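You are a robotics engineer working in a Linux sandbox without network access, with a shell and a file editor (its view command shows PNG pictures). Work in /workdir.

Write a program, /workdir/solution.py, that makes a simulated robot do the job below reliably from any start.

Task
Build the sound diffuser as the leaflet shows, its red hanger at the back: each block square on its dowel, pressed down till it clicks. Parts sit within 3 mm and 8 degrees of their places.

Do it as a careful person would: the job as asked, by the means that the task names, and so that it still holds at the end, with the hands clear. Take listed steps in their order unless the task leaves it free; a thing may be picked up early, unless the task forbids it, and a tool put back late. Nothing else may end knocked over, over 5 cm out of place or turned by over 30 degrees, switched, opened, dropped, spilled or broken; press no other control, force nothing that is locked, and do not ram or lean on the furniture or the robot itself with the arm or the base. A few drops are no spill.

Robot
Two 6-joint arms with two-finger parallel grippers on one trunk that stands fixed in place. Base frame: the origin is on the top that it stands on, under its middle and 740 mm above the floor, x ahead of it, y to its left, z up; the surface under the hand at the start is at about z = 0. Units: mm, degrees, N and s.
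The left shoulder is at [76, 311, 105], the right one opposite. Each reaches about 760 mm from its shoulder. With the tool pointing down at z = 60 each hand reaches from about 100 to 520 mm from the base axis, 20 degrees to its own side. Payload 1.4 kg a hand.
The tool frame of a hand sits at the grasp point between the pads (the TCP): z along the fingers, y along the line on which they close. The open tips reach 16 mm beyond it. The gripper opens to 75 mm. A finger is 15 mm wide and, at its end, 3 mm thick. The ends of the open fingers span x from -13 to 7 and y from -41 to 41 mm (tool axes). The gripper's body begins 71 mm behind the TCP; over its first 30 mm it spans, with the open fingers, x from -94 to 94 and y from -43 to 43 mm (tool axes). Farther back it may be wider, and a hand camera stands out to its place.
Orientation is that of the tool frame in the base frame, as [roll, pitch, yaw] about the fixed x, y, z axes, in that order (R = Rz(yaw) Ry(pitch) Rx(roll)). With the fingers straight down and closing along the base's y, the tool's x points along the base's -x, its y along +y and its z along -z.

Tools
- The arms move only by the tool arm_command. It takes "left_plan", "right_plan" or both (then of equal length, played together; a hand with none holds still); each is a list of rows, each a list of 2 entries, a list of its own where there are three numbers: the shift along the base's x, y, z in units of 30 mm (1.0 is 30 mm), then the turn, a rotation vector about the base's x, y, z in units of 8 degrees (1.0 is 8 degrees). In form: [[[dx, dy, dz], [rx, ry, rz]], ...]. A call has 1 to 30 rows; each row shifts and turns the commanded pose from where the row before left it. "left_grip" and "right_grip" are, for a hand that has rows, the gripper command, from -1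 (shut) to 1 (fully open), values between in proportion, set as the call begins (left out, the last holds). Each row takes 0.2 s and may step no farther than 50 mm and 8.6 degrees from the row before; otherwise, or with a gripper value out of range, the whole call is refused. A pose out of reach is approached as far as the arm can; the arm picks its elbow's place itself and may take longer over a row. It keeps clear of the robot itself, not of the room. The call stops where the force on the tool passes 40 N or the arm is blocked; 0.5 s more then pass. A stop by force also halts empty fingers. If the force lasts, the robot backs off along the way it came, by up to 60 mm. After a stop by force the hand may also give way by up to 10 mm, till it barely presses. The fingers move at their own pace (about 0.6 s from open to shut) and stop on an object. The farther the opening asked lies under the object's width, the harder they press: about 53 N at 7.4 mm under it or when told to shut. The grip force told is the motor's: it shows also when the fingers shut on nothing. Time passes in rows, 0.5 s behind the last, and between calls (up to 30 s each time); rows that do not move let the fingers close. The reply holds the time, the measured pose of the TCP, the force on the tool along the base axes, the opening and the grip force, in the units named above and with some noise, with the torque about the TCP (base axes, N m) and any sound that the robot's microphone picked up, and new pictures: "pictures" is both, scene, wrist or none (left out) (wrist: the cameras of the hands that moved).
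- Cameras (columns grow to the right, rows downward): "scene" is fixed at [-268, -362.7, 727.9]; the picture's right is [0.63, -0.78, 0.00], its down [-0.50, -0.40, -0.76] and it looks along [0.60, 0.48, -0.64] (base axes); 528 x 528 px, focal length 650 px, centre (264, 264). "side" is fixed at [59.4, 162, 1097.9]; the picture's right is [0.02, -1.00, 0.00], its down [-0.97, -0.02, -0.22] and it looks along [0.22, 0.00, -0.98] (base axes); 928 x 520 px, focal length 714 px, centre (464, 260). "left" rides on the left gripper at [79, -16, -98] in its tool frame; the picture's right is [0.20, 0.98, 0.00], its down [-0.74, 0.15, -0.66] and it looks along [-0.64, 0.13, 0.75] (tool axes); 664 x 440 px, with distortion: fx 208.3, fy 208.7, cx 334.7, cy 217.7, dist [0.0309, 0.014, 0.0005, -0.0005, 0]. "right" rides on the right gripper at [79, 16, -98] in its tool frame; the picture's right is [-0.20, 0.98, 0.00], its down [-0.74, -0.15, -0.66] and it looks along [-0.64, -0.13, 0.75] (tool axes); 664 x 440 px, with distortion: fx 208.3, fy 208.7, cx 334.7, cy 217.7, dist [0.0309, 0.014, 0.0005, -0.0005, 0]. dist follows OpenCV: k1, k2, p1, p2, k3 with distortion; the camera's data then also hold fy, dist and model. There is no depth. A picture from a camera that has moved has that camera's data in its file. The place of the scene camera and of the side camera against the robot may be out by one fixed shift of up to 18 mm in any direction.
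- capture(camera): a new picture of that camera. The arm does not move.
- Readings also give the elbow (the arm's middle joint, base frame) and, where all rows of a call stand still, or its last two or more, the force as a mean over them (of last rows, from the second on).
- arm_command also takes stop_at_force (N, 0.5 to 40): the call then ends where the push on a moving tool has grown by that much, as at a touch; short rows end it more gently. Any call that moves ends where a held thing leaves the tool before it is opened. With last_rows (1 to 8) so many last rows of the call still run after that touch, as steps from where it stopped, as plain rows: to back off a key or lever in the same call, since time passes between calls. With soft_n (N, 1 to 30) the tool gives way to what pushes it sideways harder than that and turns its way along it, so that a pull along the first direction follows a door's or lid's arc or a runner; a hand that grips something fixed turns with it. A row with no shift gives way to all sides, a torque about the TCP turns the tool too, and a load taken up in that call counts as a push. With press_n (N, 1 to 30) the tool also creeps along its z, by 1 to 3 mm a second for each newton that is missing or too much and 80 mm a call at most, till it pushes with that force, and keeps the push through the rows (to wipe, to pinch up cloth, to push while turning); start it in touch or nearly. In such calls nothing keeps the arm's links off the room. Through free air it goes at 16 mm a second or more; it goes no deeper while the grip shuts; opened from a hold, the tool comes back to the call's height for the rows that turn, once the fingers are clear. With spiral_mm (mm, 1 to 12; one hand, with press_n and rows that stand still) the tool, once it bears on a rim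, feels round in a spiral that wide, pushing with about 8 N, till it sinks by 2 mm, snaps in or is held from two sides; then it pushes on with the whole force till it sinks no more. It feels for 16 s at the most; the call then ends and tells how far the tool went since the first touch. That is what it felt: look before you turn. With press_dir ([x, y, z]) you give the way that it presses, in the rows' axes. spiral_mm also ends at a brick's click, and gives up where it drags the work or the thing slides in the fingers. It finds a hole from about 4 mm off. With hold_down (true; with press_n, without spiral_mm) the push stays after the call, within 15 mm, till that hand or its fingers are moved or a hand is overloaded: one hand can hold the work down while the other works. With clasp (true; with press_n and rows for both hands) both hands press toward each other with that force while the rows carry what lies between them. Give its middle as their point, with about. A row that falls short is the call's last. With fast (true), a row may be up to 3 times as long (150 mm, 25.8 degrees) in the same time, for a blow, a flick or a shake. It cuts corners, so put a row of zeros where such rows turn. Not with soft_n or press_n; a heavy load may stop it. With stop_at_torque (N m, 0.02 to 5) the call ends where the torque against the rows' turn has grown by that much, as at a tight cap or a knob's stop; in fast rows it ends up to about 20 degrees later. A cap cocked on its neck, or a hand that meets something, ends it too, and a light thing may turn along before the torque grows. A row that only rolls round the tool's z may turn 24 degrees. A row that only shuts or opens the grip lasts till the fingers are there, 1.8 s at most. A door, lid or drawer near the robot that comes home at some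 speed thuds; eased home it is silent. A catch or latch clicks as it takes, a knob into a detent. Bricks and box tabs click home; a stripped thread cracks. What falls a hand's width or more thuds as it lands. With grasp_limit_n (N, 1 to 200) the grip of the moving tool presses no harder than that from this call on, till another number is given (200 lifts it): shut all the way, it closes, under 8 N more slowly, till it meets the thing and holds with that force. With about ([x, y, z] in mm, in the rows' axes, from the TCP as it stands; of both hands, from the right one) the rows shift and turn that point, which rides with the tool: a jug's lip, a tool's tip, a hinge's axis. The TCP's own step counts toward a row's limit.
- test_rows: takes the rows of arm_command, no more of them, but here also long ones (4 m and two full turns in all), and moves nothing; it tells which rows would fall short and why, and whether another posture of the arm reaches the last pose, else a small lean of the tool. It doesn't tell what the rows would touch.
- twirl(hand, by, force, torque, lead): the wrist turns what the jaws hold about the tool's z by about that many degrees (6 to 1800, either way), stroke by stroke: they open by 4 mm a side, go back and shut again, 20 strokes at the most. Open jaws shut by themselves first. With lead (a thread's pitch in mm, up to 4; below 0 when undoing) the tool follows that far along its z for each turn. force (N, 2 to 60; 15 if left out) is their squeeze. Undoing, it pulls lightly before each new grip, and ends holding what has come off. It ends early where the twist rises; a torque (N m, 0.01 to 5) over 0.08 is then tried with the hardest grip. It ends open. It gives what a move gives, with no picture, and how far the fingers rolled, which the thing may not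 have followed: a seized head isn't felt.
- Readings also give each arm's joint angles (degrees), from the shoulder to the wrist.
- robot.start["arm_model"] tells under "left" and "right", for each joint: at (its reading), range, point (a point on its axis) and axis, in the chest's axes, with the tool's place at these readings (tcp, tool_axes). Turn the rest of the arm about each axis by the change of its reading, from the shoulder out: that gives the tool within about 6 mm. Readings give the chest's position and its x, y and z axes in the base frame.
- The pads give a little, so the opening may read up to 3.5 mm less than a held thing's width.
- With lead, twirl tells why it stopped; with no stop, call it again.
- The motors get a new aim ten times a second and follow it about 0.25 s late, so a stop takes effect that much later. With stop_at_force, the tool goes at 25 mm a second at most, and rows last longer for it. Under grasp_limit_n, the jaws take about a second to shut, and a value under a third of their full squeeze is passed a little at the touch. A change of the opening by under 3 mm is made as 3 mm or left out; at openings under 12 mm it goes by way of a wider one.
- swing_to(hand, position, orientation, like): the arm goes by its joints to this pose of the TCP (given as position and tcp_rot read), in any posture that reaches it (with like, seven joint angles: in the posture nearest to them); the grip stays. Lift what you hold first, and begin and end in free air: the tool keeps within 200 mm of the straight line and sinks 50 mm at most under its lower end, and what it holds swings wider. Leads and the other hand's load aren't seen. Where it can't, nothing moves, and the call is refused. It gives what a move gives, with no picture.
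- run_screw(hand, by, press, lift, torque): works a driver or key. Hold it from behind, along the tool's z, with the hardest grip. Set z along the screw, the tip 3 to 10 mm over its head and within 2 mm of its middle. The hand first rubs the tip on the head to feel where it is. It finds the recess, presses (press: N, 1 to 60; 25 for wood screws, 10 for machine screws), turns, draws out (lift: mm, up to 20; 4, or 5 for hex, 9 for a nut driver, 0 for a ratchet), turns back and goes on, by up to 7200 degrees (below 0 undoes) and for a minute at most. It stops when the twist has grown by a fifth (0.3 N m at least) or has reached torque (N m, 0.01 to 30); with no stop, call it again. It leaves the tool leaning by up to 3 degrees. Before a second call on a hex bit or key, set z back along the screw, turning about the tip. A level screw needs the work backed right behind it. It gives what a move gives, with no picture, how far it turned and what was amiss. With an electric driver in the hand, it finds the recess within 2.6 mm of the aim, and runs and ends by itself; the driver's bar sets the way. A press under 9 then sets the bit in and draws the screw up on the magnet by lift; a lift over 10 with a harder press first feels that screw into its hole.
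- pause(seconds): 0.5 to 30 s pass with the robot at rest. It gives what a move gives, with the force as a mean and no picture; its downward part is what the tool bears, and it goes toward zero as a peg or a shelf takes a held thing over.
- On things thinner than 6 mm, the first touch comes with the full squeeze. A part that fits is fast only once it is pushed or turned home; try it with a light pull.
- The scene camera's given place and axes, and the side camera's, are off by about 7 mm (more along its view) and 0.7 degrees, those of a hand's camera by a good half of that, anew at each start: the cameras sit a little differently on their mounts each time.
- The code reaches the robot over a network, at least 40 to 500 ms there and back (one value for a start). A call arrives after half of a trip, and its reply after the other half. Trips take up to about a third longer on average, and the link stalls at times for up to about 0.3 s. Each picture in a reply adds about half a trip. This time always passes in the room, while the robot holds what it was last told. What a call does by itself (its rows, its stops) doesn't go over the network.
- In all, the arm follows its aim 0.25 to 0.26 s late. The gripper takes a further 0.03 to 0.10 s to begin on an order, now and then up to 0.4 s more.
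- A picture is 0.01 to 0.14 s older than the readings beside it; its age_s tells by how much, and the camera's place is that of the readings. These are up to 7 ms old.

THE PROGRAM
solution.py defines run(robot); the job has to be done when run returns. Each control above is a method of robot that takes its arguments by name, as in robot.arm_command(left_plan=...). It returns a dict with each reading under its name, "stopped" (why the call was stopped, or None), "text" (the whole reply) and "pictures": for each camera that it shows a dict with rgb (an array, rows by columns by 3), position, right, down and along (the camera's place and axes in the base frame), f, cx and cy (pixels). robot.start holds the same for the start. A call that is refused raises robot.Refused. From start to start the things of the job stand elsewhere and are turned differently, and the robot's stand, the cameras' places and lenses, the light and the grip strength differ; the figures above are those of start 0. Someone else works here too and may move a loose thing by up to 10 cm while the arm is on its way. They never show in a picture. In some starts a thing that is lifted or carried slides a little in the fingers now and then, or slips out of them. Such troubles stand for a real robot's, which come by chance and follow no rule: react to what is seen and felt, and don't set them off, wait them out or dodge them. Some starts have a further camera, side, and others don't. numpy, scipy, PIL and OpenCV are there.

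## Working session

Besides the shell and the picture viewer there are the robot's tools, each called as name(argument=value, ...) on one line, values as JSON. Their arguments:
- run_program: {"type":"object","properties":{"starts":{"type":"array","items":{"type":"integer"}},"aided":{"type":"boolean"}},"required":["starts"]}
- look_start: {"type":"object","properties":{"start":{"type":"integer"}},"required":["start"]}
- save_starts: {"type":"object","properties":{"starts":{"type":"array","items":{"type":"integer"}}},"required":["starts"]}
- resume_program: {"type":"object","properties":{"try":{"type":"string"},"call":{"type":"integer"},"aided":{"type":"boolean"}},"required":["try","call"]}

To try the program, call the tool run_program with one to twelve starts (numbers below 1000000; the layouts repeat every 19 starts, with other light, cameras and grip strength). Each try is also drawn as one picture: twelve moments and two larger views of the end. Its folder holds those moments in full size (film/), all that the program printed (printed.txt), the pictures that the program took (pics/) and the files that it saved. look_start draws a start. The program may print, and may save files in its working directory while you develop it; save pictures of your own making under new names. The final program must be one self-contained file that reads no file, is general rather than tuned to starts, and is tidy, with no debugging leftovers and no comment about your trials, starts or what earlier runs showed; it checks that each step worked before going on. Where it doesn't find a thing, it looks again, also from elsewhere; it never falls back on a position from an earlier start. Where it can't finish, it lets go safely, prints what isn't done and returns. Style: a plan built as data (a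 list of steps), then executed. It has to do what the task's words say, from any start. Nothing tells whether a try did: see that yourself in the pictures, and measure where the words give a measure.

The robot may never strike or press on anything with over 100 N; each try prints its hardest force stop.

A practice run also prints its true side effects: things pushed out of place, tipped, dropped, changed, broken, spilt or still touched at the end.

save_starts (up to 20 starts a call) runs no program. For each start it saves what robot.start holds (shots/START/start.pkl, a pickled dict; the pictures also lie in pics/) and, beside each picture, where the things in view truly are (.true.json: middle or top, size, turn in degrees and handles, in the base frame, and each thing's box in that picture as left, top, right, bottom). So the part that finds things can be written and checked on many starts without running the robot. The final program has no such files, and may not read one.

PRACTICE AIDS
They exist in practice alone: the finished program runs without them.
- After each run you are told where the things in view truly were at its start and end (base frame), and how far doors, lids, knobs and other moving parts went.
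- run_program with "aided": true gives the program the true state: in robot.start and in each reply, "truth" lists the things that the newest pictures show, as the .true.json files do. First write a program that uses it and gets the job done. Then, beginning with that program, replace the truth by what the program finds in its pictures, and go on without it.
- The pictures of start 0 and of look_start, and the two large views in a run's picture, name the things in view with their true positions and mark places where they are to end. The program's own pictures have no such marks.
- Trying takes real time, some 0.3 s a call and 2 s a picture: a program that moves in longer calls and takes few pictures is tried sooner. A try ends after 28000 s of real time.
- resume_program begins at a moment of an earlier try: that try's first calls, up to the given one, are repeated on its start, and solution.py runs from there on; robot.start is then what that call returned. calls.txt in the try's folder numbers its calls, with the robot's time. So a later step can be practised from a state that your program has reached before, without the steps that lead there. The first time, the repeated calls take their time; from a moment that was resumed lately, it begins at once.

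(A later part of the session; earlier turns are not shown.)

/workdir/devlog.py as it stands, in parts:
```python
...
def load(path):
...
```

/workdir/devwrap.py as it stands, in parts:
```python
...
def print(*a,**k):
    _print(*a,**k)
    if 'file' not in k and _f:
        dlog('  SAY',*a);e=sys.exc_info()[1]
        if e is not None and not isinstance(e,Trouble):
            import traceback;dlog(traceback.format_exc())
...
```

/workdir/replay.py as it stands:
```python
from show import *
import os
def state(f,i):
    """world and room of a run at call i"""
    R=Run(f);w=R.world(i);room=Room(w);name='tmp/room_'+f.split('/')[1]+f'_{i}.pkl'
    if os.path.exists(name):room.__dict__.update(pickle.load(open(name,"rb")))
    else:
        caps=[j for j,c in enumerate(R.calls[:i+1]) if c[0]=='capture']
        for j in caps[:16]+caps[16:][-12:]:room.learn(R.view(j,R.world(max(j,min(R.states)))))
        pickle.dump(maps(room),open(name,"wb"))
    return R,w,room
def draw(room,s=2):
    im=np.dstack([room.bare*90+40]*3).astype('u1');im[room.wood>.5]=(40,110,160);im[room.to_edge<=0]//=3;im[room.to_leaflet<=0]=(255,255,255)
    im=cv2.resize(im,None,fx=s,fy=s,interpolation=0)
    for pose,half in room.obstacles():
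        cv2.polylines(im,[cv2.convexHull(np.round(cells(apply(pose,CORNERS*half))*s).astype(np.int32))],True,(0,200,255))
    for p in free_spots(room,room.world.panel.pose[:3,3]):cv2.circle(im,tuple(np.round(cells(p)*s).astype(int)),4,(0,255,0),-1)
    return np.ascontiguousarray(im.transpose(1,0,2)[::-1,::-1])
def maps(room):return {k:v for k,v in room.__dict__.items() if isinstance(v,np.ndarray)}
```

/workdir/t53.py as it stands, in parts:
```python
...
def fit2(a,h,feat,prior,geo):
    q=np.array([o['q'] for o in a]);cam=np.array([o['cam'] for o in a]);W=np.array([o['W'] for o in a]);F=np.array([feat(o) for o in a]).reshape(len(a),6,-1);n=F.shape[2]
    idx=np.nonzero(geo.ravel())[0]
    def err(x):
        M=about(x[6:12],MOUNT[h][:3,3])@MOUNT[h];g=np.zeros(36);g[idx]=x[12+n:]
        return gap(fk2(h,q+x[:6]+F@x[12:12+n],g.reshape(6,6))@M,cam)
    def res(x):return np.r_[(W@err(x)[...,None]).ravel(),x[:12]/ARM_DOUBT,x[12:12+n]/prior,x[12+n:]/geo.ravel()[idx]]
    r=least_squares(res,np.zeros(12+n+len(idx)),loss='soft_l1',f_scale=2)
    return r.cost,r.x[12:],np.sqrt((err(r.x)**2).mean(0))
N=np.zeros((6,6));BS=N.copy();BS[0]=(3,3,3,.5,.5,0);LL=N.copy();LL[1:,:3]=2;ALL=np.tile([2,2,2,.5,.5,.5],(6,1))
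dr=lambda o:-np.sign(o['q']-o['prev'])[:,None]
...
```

```bash
cd /workdir && export OMP_NUM_THREADS=1 && cat > t54.py <<'E'
from t52 import *
exec(open('t53.py').read().split('N=np.zeros')[0].split('\n',1)[1].replace('r.x[12:],np','r.x,np'))
N=np.zeros((6,6));BS=N.copy();BS[0]=(12,6,6,1.5,1.5,0)
for s,h,a in D:
    c,x,e=fit2(a,h,lambda o:np.zeros((6,0)),1,BS);print(s,h[0],int(c),x[:6],x[6:12],x[12:])
E
python3 t54.py; python3 - <<'E'
import pickle,numpy as np
np.set_printoptions(precision=2,suppress=True,linewidth=200)
for s in (0,5,6,8):
    d=pickle.load(open(f'/workdir/shots/{s}/start.pkl','rb'));print(s,d['chest position'],np.round(d['chest axes'],4).tolist(),[ (h,d['arm_model'][h]['joints'][0]['point']) if 'joints' in d['arm_model'][h] else list(d['arm_model'][h].items())[0] for h in('left','right')])
E
```

```text
0 l 195 [-0.25  0.82  0.21 -0.38  1.11  1.34] [-2.76  2.01  1.74 -0.18  0.22 -0.04] [-0.69 -2.32 -1.84 -0.08 -1.01]
0 r 106 [ 0.26  0.96 -0.33  2.21 -1.61  3.51] [ 2.23 -0.26 -6.89 -0.31  0.35  0.07] [ 7.7  -0.11 -3.81  0.22 -0.68]
5 l 158 [-0.31  1.23 -0.15  2.51  0.99  1.82] [ 3.47 -3.73 -5.98 -0.01  0.25  0.14] [ 9.44 -2.57 -4.59  0.31 -1.41]
5 r 64 [ 0.45  1.28 -0.29 -2.5  -1.61 -1.19] [ 7.63  0.11 -9.33 -0.09  0.13 -0.  ] [-12.23   1.31   0.5   -0.    -0.79]
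6 l 194 [ 0.23  0.66  0.29 -1.29 -0.55 -0.21] [ 5.83  1.66 -4.34 -0.41  0.16 -0.09] [-4.21  0.07 -0.63  0.16 -0.95]
6 r 64 [-0.45  0.8   0.22 -2.47  0.55  0.95] [ 3.04  2.27 -4.91  0.43 -0.07 -0.05] [-10.4   -1.32  -0.57  -0.13  -1.  ]
8 l 111 [ 0.81  0.84  0.39 -1.55 -2.79  0.56] [-4.02 -0.35  1.27  0.21  0.11  0.04] [-4.43  2.43 -1.75  0.22 -1.28]
8 r 48 [ 0.21  1.6  -0.57 -1.43 -1.45 -0.82] [  3.54  -1.54 -10.4   -0.13   0.28   0.06] [-8.34  1.28 -2.75  0.13 -1.19]
0 [-0.1, -0.1, 105.1] [[1.0, 0.0, 0.0], [0.0, 1.0, 0.0], [0.0, 0.0, 1.0]] [('at', [-34.69, 6.86, 0.0, 100.07, 73.62, 90.54, -33.7]), ('at', [0.51, 25.95, 0.0, 73.59, 81.59, 89.56, -0.03])]
5 [-0.1, -0.1, 105.0] [[1.0, 0.0, 0.0], [0.0, 1.0, 0.0], [0.0, 0.0, 1.0]] [('at', [-33.04, 7.06, 0.0, 98.7, 74.78, 90.58, -32.18]), ('at', [0.41, 25.93, 0.0, 73.44, 81.75, 89.49, 0.82])]
6 [-0.1, -0.1, 104.9] [[1.0, 0.0, 0.0], [0.0, 1.0, 0.0], [0.0, 0.0, 1.0]] [('at', [0.56, 25.08, 0.0, 76.43, 79.12, 89.41, 0.82]), ('at', [0.47, 25.79, 0.0, 73.68, 81.59, 89.51, 0.81])]
8 [0.0, 0.1, 105.0] [[1.0, 0.0, 0.0], [0.0, 1.0, 0.0], [0.0, 0.0, 1.0]] [('at', [0.47, 25.23, 0.0, 76.23, 79.03, 89.45, 0.82]), ('at', [0.39, 25.92, 0.0, 73.63, 81.75, 89.3, 0.84])]
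```

```bash
cd /workdir && export OMP_NUM_THREADS=1 && python3 - <<'E'
import glob,pickle
for f in sorted(glob.glob('runs/*/log.pkl')):
    with open(f,'rb') as h:
        i=0
        while True:
            try:n,k,r=pickle.load(h)
            except Exception:break
            if n=='note':continue
            for l in r.get('text','').split('\n'):
                if 'out of reach' in l or n=='test_rows':print(f[5:-8],i,n,l[:260])
            i+=1
E
grep -n "fk(\|ik(\|frames(\|joint_twists(\|BASE" src/*.py | cut -c1-170; cat tmp/edit_builder.py; cat sim.py | head -50
```

```text
003_start0 5 arm_command left hand out of reach, approached as far as the arm can: row 1 (row 1: joint 4 at its end (1 is at the shoulder); short by 18.0 mm and 0.0 degrees)
003_start0 6 arm_command right hand out of reach, approached as far as the arm can: row 3 (row 3: joint 4 at its end (1 is at the shoulder); short by 29.0 mm and 0.0 degrees)
003_start0 9 arm_command left hand out of reach, approached as far as the arm can: row 2 (row 2: joint 4 at its end (1 is at the shoulder); short by 13.0 mm and 0.0 degrees)
003_start0 49 test_rows left hand would fall short: row 1 (row 1: joint 6 at its end (1 is at the shoulder); short by 63.0 mm and 0.0 degrees; no clear posture reaches the last pose from here; it does with the tool turned by [-9.0, 12.0, 0.0] degrees about the base axes)
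009_start0 19 arm_command left hand out of reach, approached as far as the arm can: row 5 (row 5: joint 4 at its end (1 is at the shoulder); short by 5.0 mm and 2.0 degrees)
009_start0 20 arm_command left hand out of reach, approached as far as the arm can: row 1 (row 1: joint 4 at its end (1 is at the shoulder); short by 14.0 mm and 4.0 degrees)
009_start0 22 arm_command left hand out of reach, approached as far as the arm can: row 1 (row 1: joint 4 at its end (1 is at the shoulder); short by 10.0 mm and 3.0 degrees)
009_start0 23 arm_command left hand out of reach, approached as far as the arm can: row 1 (row 1: joint 4 at its end (1 is at the shoulder); short by 16.0 mm and 4.0 degrees)
009_start0 24 arm_command left hand out of reach, approached as far as the arm can: row 1 (row 1: joint 4 at its end (1 is at the shoulder); short by 10.0 mm and 4.0 degrees)
009_start0 25 arm_command left hand out of reach, approached as far as the arm can: row 1 (row 1: joint 4 at its end (1 is at the shoulder); short by 15.0 mm and 4.0 degrees)
009_start0 26 arm_command left hand out of reach, approached as far as the arm can: row 1 (row 1: joint 4 at its end (1 is at the shoulder); short by 10.0 mm and 4.0 degrees)
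009_start0 27 arm_command left hand out of reach, approached as far as the arm can: row 1 (row 1: joint 4 at its end (1 is at the shoulder); short by 16.0 mm and 4.0 degrees)
009_start0 28 arm_command left hand out of reach, approached as far as the arm can: row 1 (row 1: joint 4 at its end (1 is at the shoulder); short by 10.0 mm and 3.0 degrees)
009_start0 29 arm_command left hand out of reach, approached as far as the arm can: row 1 (row 1: joint 4 at its end (1 is at the shoulder); short by 15.0 mm and 4.0 degrees)
009_start0 30 arm_command left hand out of reach, approached as far as the arm can: row 1 (row 1: joint 4 at its end (1 is at the shoulder); short by 9.0 mm and 3.0 degrees)
009_start0 31 arm_command left hand out of reach, approached as far as the arm can: row 1 (row 1: joint 4 at its end (1 is at the shoulder); short by 16.0 mm and 4.0 degrees)
009_start0 32 arm_command left hand out of reach, approached as far as the arm can: row 1 (row 1: joint 4 at its end (1 is at the shoulder); short by 7.0 mm and 3.0 degrees)
009_start0 33 arm_command left hand out of reach, approached as far as the arm can: row 1 (row 1: joint 4 at its end (1 is at the shoulder); short by 11.0 mm and 3.0 degrees)
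009_start0 34 arm_command left hand out of reach, approached as far as the arm can: row 1 (row 1: joint 4 at its end (1 is at the shoulder); short by 9.0 mm and 3.0 degrees)
009_start0 35 arm_command left hand out of reach, approached as far as the arm can: row 1 (row 1: joint 4 at its end (1 is at the shoulder); short by 17.0 mm and 4.0 degrees)
009_start0 36 arm_command left hand out of reach, approached as far as the arm can: row 1 (row 1: joint 4 at its end (1 is at the shoulder); short by 9.0 mm and 3.0 degrees)
009_start0 37 arm_command left hand out of reach, approached as far as the arm can: row 1 (row 1: joint 4 at its end (1 is at the shoulder); short by 16.0 mm and 4.0 degrees)
009_start0 38 arm_command left hand out of reach, approached as far as the arm can: row 1 (row 1: joint 4 at its end (1 is at the shoulder); short by 9.0 mm and 3.0 degrees)
009_start0 39 arm_command left hand out of reach, approached as far as the arm can: row 1 (row 1: joint 4 at its end (1 is at the shoulder); short by 16.0 mm and 4.0 degrees)
009_start0 40 arm_command left hand out of reach, approached as far as the arm can: row 1 (row 1: joint 4 at its end (1 is at the shoulder); short by 10.0 mm and 3.0 degrees)
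009_start0 41 arm_command left hand out of reach, approached as far as the arm can: row 1 (row 1: joint 4 at its end (1 is at the shoulder); short by 16.0 mm and 4.0 degrees)
009_start0 42 arm_command left hand out of reach, approached as far as the arm can: row 1 (row 1: joint 4 at its end (1 is at the shoulder); short by 9.0 mm and 3.0 degrees)
009_start0 43 arm_command left hand out of reach, approached as far as the arm can: row 1 (row 1: joint 4 at its end (1 is at the shoulder); short by 16.0 mm and 4.0 degrees)
009_start0 46 arm_command left hand out of reach, approached as far as the arm can: row 20 (row 20: joint 6 at its end (1 is at the shoulder); short by 23.0 mm and 6.0 degrees)
009_start0 48 arm_command left hand out of reach, approached as far as the arm can: row 2 (row 2: joint 6 at its end (1 is at the shoulder); short by 27.0 mm and 6.0 degrees)
009_start0 49 arm_command left hand out of reach, approached as far as the arm can: row 2 (row 2: joint 6 at its end (1 is at the shoulder); short by 25.0 mm and 6.0 degrees)
009_start0 50 arm_command left hand out of reach, approached as far as the arm can: row 2 (row 2: joint 6 at its end (1 is at the shoulder); short by 29.0 mm and 7.0 degrees)
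009_start0 51 arm_command left hand out of reach, approached as far as the arm can: row 1 (row 1: joint 6 at its end (1 is at the shoulder); short by 12.0 mm and 3.0 degrees)
009_start0 52 arm_command left hand out of reach, approached as far as the arm can: row 1 (row 1: joint 6 at its end (1 is at the shoulder); short by 11.0 mm and 3.0 degrees)
009_start0 54 arm_command left hand out of reach, approached as far as the arm can: row 1 (row 1: joint 6 at its end (1 is at the shoulder); short by 10.0 mm and 3.0 degrees)
009_start0 55 arm_command left hand out of reach, approached as far as the arm can: row 1 (row 1: joint 6 at its end (1 is at the shoulder); short by 11.0 mm and 3.0 degrees)
009_start0 56 arm_command left hand out of reach, approached as far as the arm can: row 1 (row 1: joint 6 at its end (1 is at the shoulder); short by 10.0 mm and 3.0 degrees)
009_start0 57 arm_command left hand out of reach, approached as far as the arm can: row 1 (row 1: joint 6 at its end (1 is at the shoulder); short by 10.0 mm and 3.0 degrees)
009_start0 58 arm_command left hand out of reach, approached as far as the arm can: row 1 (row 1: joint 6 at its end (1 is at the shoulder); short by 10.0 mm and 3.0 degrees)
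009_start0 61 arm_command left hand out of reach, approached as far as the arm can: row 4 (row 4: joint 6 at its end (1 is at the shoulder); short by 7.0 mm and 2.0 degrees)
009_start0 62 arm_command left hand out of reach, approached as far as the arm can: row 4 (row 4: joint 6 at its end (1 is at the shoulder); short by 6.0 mm and 2.0 degrees)
009_start0 63 arm_command left hand out of reach, approached as far as the arm can: row 4 (row 4: joint 6 at its end (1 is at the shoulder); short by 6.0 mm and 2.0 degrees)
009_start0 64 arm_command left hand out of reach, approached as far as the arm can: row 4 (row 4: joint 6 at its end (1 is at the shoulder); short by 6.0 mm and 2.0 degrees)
009_start0 66 arm_command left hand out of reach, approached as far as the arm can: row 2, 3 (row 2: joint 6 at its end (1 is at the shoulder); short by 0.0 mm and 0.0 degrees)
011_start18 337 arm_command left hand out of reach, approached as far as the arm can: row 2 (row 2: joint 4 at its end (1 is at the shoulder); short by 12.0 mm and 1.0 degrees)
011_start18 339 arm_command left hand out of reach, approached as far as the arm can: row 1 (row 1: joint 4 at its end (1 is at the shoulder); short by 22.0 mm and 3.0 degrees)
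011_start18 341 arm_command left hand out of reach, approached as far as the arm can: row 1 (row 1: joint 4 at its end (1 is at the shoulder); short by 12.0 mm and 1.0 degrees)
011_start18 343 arm_command left hand out of reach, approached as far as the arm can: row 1 (row 1: joint 4 at its end (1 is at the shoulder); short by 13.0 mm and 2.0 degrees)
011_start18 345 arm_command left hand out of reach, approached as far as the arm can: row 2 (row 2: joint 4 at its end (1 is at the shoulder); short by 35.0 mm and 5.0 degrees)
011_start18 347 arm_command left hand out of reach, approached as far as the arm can: row 1 (row 1: joint 4 at its end (1 is at the shoulder); short by 32.0 mm and 3.0 degrees)
011_start18 349 arm_command left hand out of reach, approached as far as the arm can: row 1 (row 1: joint 4 at its end (1 is at the shoulder); short by 38.0 mm and 4.0 degrees)
011_start18 351 arm_command left hand out of reach, approached as far as the arm can: row 1 (row 1: joint 4 at its end (1 is at the shoulder); short by 39.0 mm and 4.0 degrees)
011_start18 353 arm_command left hand out of reach, approached as far as the arm can: row 1 (row 1: joint 4 at its end (1 is at the shoulder); short by 35.0 mm and 3.0 degrees)
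011_start18 355 arm_command left hand out of reach, approached as far as the arm can: row 1 (row 1: joint 4 at its end (1 is at the shoulder); short by 37.0 mm and 4.0 degrees)
011_start18 357 arm_command left hand out of reach, approached as far as the arm can: row 1 (row 1: joint 4 at its end (1 is at the shoulder); short by 33.0 mm and 3.0 degrees)
011_start18 359 arm_command left hand out of reach, approached as far as the arm can: row 1 (row 1: joint 4 at its end (1 is at the shoulder); short by 35.0 mm and 3.0 degrees)
013_start0 314 arm_command left hand out of reach, approached as far as the arm can: row 1 (row 1: the arm would meet the robot's body; short by 6.0 mm and 1.0 degrees)
013_start0 315 arm_command left hand out of reach, approached as far as the arm can: row 1 (row 1: the arm would meet the robot's body; short by 13.0 mm and 1.0 degrees)
013_start0 316 arm_command left hand out of reach, approached as far as the arm can: row 1 (row 1: the arm would meet the robot's body; short by 6.0 mm and 0.0 degrees)
013_start0 318 arm_command left hand out of reach, approached as far as the arm can: row 1 (row 1: joint 4 at its end (1 is at the shoulder); short by 5.0 mm and 0.0 degrees)
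013_start0 319 arm_command left hand out of reach, approached as far as the arm can: row 4 (row 4: joint 4 at its end (1 is at the shoulder); short by 11.0 mm and 2.0 degrees)
013_start0 320 arm_command left hand out of reach, approached as far as the arm can: row 3 (row 3: joint 4 at its end (1 is at the shoulder); short by 4.0 mm and 2.0 degrees)
013_start0 330 arm_command left hand out of reach, approached as far as the arm can: row 2 (row 2: the arm would meet the robot's body; short by 10.0 mm and 0.0 degrees)
013_start0 331 arm_command left hand out of reach, approached as far as the arm can: row 1 (row 1: the arm would meet the robot's body; short by 10.0 mm and 1.0 degrees)
013_start0 332 arm_command left hand out of reach, approached as far as the arm can: row 1 (row 1: the arm would meet the robot's body; short by 6.0 mm and 1.0 degrees)
013_start0 334 arm_command left hand out of reach, approached as far as the arm can: row 1 (row 1: joint 4 at its end (1 is at the shoulder); short by 4.0 mm and 0.0 degrees)
013_start0 335 arm_command left hand out of reach, approached as far as the arm can: row 4 (row 4: joint 4 at its end (1 is at the shoulder); short by 11.0 mm and 2.0 degrees)
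013_start0 336 arm_command left hand out of reach, approached as far as the arm can: row 4 (row 4: joint 4 at its end (1 is at the shoulder); short by 4.0 mm and 2.0 degrees)
013_start0 346 arm_command left hand out of reach, approached as far as the arm can: row 1 (row 1: the arm would meet the robot's body; short by 5.0 mm and 1.0 degrees)
013_start0 347 arm_command left hand out of reach, approached as far as the arm can: row 1 (row 1: the arm would meet the robot's body; short by 13.0 mm and 2.0 degrees)
013_start0 348 arm_command left hand out of reach, approached as far as the arm can: row 1 (row 1: the arm would meet the robot's body; short by 6.0 mm and 0.0 degrees)
013_start0 350 arm_command left hand out of reach, approached as far as the arm can: row 1 (row 1: joint 4 at its end (1 is at the shoulder); short by 9.0 mm and 0.0 degrees)
013_start0 351 arm_command left hand out of reach, approached as far as the arm can: row 4 (row 4: joint 4 at its end (1 is at the shoulder); short by 10.0 mm and 2.0 degrees)
013_start0 352 arm_command left hand out of reach, approached as far as the arm can: row 4 (row 4: joint 4 at its end (1 is at the shoulder); short by 4.0 mm and 2.0 degrees)
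013_start0 362 arm_command left hand out of reach, approached as far as the arm can: row 2 (row 2: the arm would meet the robot's body; short by 9.0 mm and 1.0 degrees)
013_start0 363 arm_command left hand out of reach, approached as far as the arm can: row 1 (row 1: the arm would meet the robot's body; short by 10.0 mm and 1.0 degrees)
013_start0 364 arm_command left hand out of reach, approached as far as the arm can: row 1 (row 1: the arm would meet the robot's body; short by 6.0 mm and 1.0 degrees)
013_start0 366 arm_command left hand out of reach, approached as far as the arm can: row 1 (row 1: joint 4 at its end (1 is at the shoulder); short by 6.0 mm and 0.0 degrees)
013_start0 367 arm_command left hand out of reach, approached as far as the arm can: row 4 (row 4: joint 4 at its end (1 is at the shoulder); short by 9.0 mm and 2.0 degrees)
013_start0 368 arm_command left hand out of reach, approached as far as the arm can: row 4 (row 4: joint 4 at its end (1 is at the shoulder); short by 6.0 mm and 5.0 degrees)
013_start0 378 arm_command left hand out of reach, approached as far as the arm can: row 2 (row 2: the arm would meet the robot's body; short by 10.0 mm and 1.0 degrees)
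013_start0 379 arm_command left hand out of reach, approached as far as the arm can: row 1 (row 1: the arm would meet the robot's body; short by 9.0 mm and 2.0 degrees)
013_start0 380 arm_command left hand out of reach, approached as far as the arm can: row 1 (row 1: the arm would meet the robot's body; short by 5.0 mm and 1.0 degrees)
013_start0 382 arm_command left hand out of reach, approached as far as the arm can: row 2 (row 2: joint 4 at its end (1 is at the shoulder); short by 29.0 mm and 1.0 degrees)
013_start0 383 arm_command left hand out of reach, approached as far as the arm can: row 4 (row 4: joint 4 at its end (1 is at the shoulder); short by 11.0 mm and 2.0 degrees)
013_start0 384 arm_command left hand out of reach, approached as far as the arm can: row 5 (row 5: joint 4 at its end (1 is at the shoulder); short by 7.0 mm and 4.0 degrees)
013_start0 394 arm_command left hand out of reach, approached as far as the arm can: row 1 (row 1: the arm would meet the robot's body; short by 5.0 mm and 1.0 degrees)
013_start0 395 arm_command left hand out of reach, approached as far as the arm can: row 1 (row 1: the arm would meet the robot's body; short by 13.0 mm and 1.0 degrees)
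013_start0 396 arm_command left hand out of reach, approached as far as the arm can: row 1 (row 1: the arm would meet the robot's body; short by 6.0 mm and 0.0 degrees)
013_start0 398 arm_command left hand out of reach, approached as far as the arm can: row 1 (row 1: joint 4 at its end (1 is at the shoulder); short by 8.0 mm and 0.0 degrees)
013_start0 399 arm_command left hand out of reach, approached as far as the arm can: row 4 (row 4: joint 4 at its end (1 is at the shoulder); short by 10.0 mm and 2.0 degrees)
013_start0 400 arm_command left hand out of reach, approached as far as the arm can: row 4 (row 4: joint 4 at its end (1 is at the shoulder); short by 6.0 mm and 5.0 degrees)
013_start0 410 arm_command left hand out of reach, approached as far as the arm can: row 2 (row 2: the arm would meet the robot's body; short by 10.0 mm and 1.0 degrees)
013_start0 411 arm_command left hand out of reach, approached as far as the arm can: row 1 (row 1: the arm would meet the robot's body; short by 8.0 mm and 1.0 degrees)
013_start0 412 arm_command left hand out of reach, approached as far as the arm can: row 1 (row 1: the arm would meet the robot's body; short by 7.0 mm and 0.0 degrees)
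013_start0 414 arm_command left hand out of reach, approached as far as the arm can: row 2 (row 2: joint 4 at its end (1 is at the shoulder); short by 26.0 mm and 1.0 degrees)
013_start0 415 arm_command left hand out of reach, approached as far as the arm can: row 4 (row 4: joint 4 at its end (1 is at the shoulder); short by 21.0 mm and 4.0 degrees)
013_start0 416 arm_command left hand out of reach, approached as far as the arm can: row 5 (row 5: joint 4 at its end (1 is at the shoulder); short by 6.0 mm and 4.0 degrees)
013_start0 426 arm_command left hand out of reach, approached as far as the arm can: row 1 (row 1: the arm would meet the robot's body; short by 7.0 mm and 2.0 degrees)
013_start0 427 arm_command left hand out of reach, approached as far as the arm can: row 1 (row 1: the arm would meet the robot's body; short by 15.0 mm and 1.0 degrees)
013_start0 428 arm_command left hand out of reach, approached as far as the arm can: row 1 (row 1: the arm would meet the robot's body; short by 7.0 mm and 0.0 degrees)
013_start0 430 arm_command left hand out of reach, approached as far as the arm can: row 1 (row 1: joint 4 at its end (1 is at the shoulder); short by 13.0 mm and 1.0 degrees)
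013_start0 431 arm_command left hand out of reach, approached as far as the arm can: row 6 (row 6: joint 4 at its end (1 is at the shoulder); short by 20.0 mm and 2.0 degrees)
013_start0 432 arm_command left hand out of reach, approached as far as the arm can: row 4 (row 4: joint 4 at its end (1 is at the shoulder); short by 4.0 mm and 2.0 degrees)
013_start0 442 arm_command left hand out of reach, approached as far as the arm can: row 1 (row 1: the arm would meet the robot's body; short by 6.0 mm and 1.0 degrees)
013_start0 443 arm_command left hand out of reach, approached as far as the arm can: row 1 (row 1: the arm would meet the robot's body; short by 16.0 mm and 1.0 degrees)
013_start0 444 arm_command left hand out of reach, approached as far as the arm can: row 1 (row 1: the arm would meet the robot's body; short by 7.0 mm and 0.0 degrees)
013_start0 446 arm_command left hand out of reach, approached as far as the arm can: row 1 (row 1: joint 4 at its end (1 is at the shoulder); short by 12.0 mm and 0.0 degrees)
013_start0 447 arm_command left hand out of reach, approached as far as the arm can: row 4 (row 4: joint 4 at its end (1 is at the shoulder); short by 10.0 mm and 2.0 degrees)
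013_start0 448 arm_command left hand out of reach, approached as far as the arm can: row 4 (row 4: joint 4 at its end (1 is at the shoulder); short by 4.0 mm and 2.0 degrees)
013_start4 465 arm_command left hand out of reach, approached as far as the arm can: row 8 (row 8: the arm would meet the other arm; short by 16.0 mm and 3.0 degrees)
015_start18 282 arm_command left hand out of reach, approached as far as the arm can: row 23 (row 23: the arm would meet the robot's body; short by 4.0 mm and 0.0 degrees)
015_start18 289 arm_command left hand out of reach, approached as far as the arm can: row 1 (row 1: the arm would meet the robot's body; short by 17.0 mm and 2.0 degrees)
015_start7 629 arm_command right hand out of reach, approached as far as the arm can: row 29 (row 29: the arm would meet the robot's body; short by 7.0 mm and 0.0 degrees)
016_start0 891 arm_command left hand out of reach, approached as far as the arm can: row 2 (row 2: the arm would meet the robot's body; short by 5.0 mm and 1.0 degrees)
016_start0 894 arm_command left hand out of reach, approached as far as the arm can: row 1 (row 1: the arm would meet the robot's body; short by 31.0 mm and 7.0 degrees)
src/1_geometry.py:116:BASE = {hand: np.array([60.0, 300.0 * SIDE[hand], 105.0]) for hand in HANDS}
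src/1_geometry.py:132:def frames(hand, q):
src/1_geometry.py:134:    T, chain = rigid(BASE[hand]), []
src/1_geometry.py:141:def fk(hand, q):
src/1_geometry.py:142:    return frames(hand, q)[-1]
src/1_geometry.py:145:def ik(hand, T):
src/1_geometry.py:148:    w = F[..., :3, 3] - BASE[hand]
src/1_geometry.py:170:def joint_twists(hand, q, centre):
src/1_geometry.py:172:    chain = frames(hand, q)
src/3_world.py:47:        return fk(hand, q + self.offset(hand))
src/3_world.py:145:            joints = joint_twists(view.hand, view.q + self.offset(view.hand), centre)
src/5_arm.py:45:        self.q = ik(self.hand, rigid(reply[self.hand + "_position"], angles.as_matrix()))
src/5_arm.py:60:        poses, rows = fk(self.hand, aims), []
src/5_arm.py:90:        poses = fk(self.hand, path)
src/5_arm.py:119:            moves = joint_twists(self.hand, self.joints, here)[:3, [0, 1, 3]]
src/5_arm.py:135:        return self.follow(ik(self.hand, straight(self.pose, goal))[1:], speed, **options)
src/5_arm.py:144:            done = self.follow([ik(self.hand, goal)])
src/5_arm.py:149:        twists = joint_twists(self.hand, self.joints, apply(self.pose, point))
src/7_plan.py:28:    return slack(ik(hand, tools) - world.offset(hand))
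src/7_plan.py:50:    reach = np.array([norm((grid - BASE[hand])[:, :2]) for hand in HANDS])
src/7_plan.py:146:    T = fk(hand, q)
src/7_plan.py:147:    out = (T[:3, 3] - BASE[hand]) * (1, 1, 0)
src/7_plan.py:150:        angles = ik(hand, rigid(Z * max(level - T[2, 3], 0) - out / norm(out) * (back + more)) @ T)
src/7_plan.py:159:        return room.clearance(hand, fk(hand, densify(np.array(stops), 2.5)), shape, walls=15).min()
src/7_plan.py:161:    ends = [(q, fk(hand, q)[2, 3], min(clearance([q]), margin) - 3) for q in (start, goal)]
src/7_plan.py:215:    q = ik(hand, tools)
src/8_builder.py:65:        self.travel(arm, lifted(arm.hand, ik(arm.hand, tool), tool[2, 3] + height), width)
src/8_builder.py:74:            self.travel(arm, ik(arm.hand, tool_pose((250, 475 * side, 175), 35 * side, 10)))
src/8_builder.py:370:                arm.follow([ik(hand, tools[cost.argmin()])])
src/8_builder.py:406:                           and arm.follow(ik(hand, raised(closer, 12)), 14, free=False) and arm.glide(closer[-1], 5, free=False))
def sub(f,a,b,n=1):
    s=open(f).read();assert s.count(a)>=1,(f,a);assert n!=1 or s.count(a)==1,(f,a,s.count(a));open(f,'w').write(s.replace(a,b))
def between(f,a,z,new):
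    s=open(f).read();i=s.index(a);j=s.index(z,i);open(f,'w').write(s[:i]+new+s[j:])
"""kinematic planner test: true arms, no pictures"""
from replay import *
import core,collections
RUNS={0:'015_start0',1:'015_start1',2:'015_start2',3:'015_start3',7:'015_start7',18:'015_start18',4:'013_start4'}
def first(s):
    name=f'tmp/first{s}.pkl'
    if not os.path.exists(name):
        f='runs/'+RUNS[s];R=Run(f);i=min(R.states);R,w,room=state(f,i);room=Room(w)
        for j in [j for j,c in enumerate(R.calls[:i]) if c[0]=='capture']:room.learn(R.view(j,w))
        pickle.dump((R.calls[0][2],R.states[i],maps(room)),open(name,'wb'))
    return pickle.load(open(name,'rb'))
class Fake:
    Refused=KeyError
class SimArm(Arm):
    def command(s,aims=(),rest=2,width=None):
        if width is not None:s.width=width or (49.4 if s.B.turning else 39.2)
        return True
    def follow(s,stops,speed=36.,rest=3,width=None,free=True):
        stops=np.array(stops)-s.world.offset(s.hand)
        if slack(stops).min()<-9:raise Trouble('a pose is out of reach')
        P=fk(s.hand,densify(np.vstack([s.q,within(stops,1.)])))[:,:3,3];b=s.world.held(s.hand)
        if b and P[:,2].max()>215:s.B.say('      high',P[:,2].max().round(),P[0].round(),P[-1].round())
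        if b:s.B.len+=norm(np.diff(P,axis=0)).sum();s.B.top.append(P[:,2].max())
        s.q=within(stops,1.)[-1];return s.command(width=width)
    def thread(s,*a):return True
    def press(s,*a):s.clicked=True;return True
class Sim(Builder):
    turning=False
    def __init__(s,start,mod=None,verbose=False):
        st,(e,T),mp=first(start);rb=Fake();rb.start=st;Builder.__init__(s,rb);w=s.world;s.verbose=verbose
        w.errors={h:v.copy() for h,v in e.items()}
        for t,(c,p,h,sl,su) in zip([w.panel]+w.blocks,T):t.pose,t.sure=p,6
        s.room.__dict__.update({k:m.copy() for k,m in mp.items()})
        s.arms={h:SimArm(rb,w,h) for h in HANDS};s.len=0;s.top=[];s.n=collections.Counter()
        for a in s.arms.values():a.B=s;a.q=ik(a.hand,tool_pose((250,475*SIDE[a.hand],175),35*SIDE[a.hand],10))-w.offset(a.hand);a.parked=True
        w.agreement=lambda *a:(0,0)
        if mod:mod(s)
    def clear(s,pose,half,tray=False):
        m=np.zeros(s.room.bare.shape,'u1');fill(m,cells(apply(pose,CORNERS*(half+14))));(s.room.wood if tray else s.room.bare)[m>0]=1
    def look(s,arm,*a):return None
    def turn_panel(s):
        s.turning=True;old=s.world.panel.pose
        r=Builder.turn_panel(s);s.turning=False
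        if old is not s.world.panel.pose:s.n['turn']+=1;s.clear(old@rigid((0,14,0)),np.array([126,77,0]))
        return r
    def say(s,*a):
        if s.verbose:print('   ',*a)
    def pick(s,b,hand,tool):
        p=b.pose;s.say('pick',b.colour,p[:3,3].round(),'_|'[int(p[2,2]>.7)],hand,ik(hand,tool).round());r=Builder.pick(s,b,hand,tool);s.n['pick']+=1
        s.clear(p,block_half(b.colour)-6,p[2,3]-abs(p[2,:3])@block_half(b.colour)>3)
```

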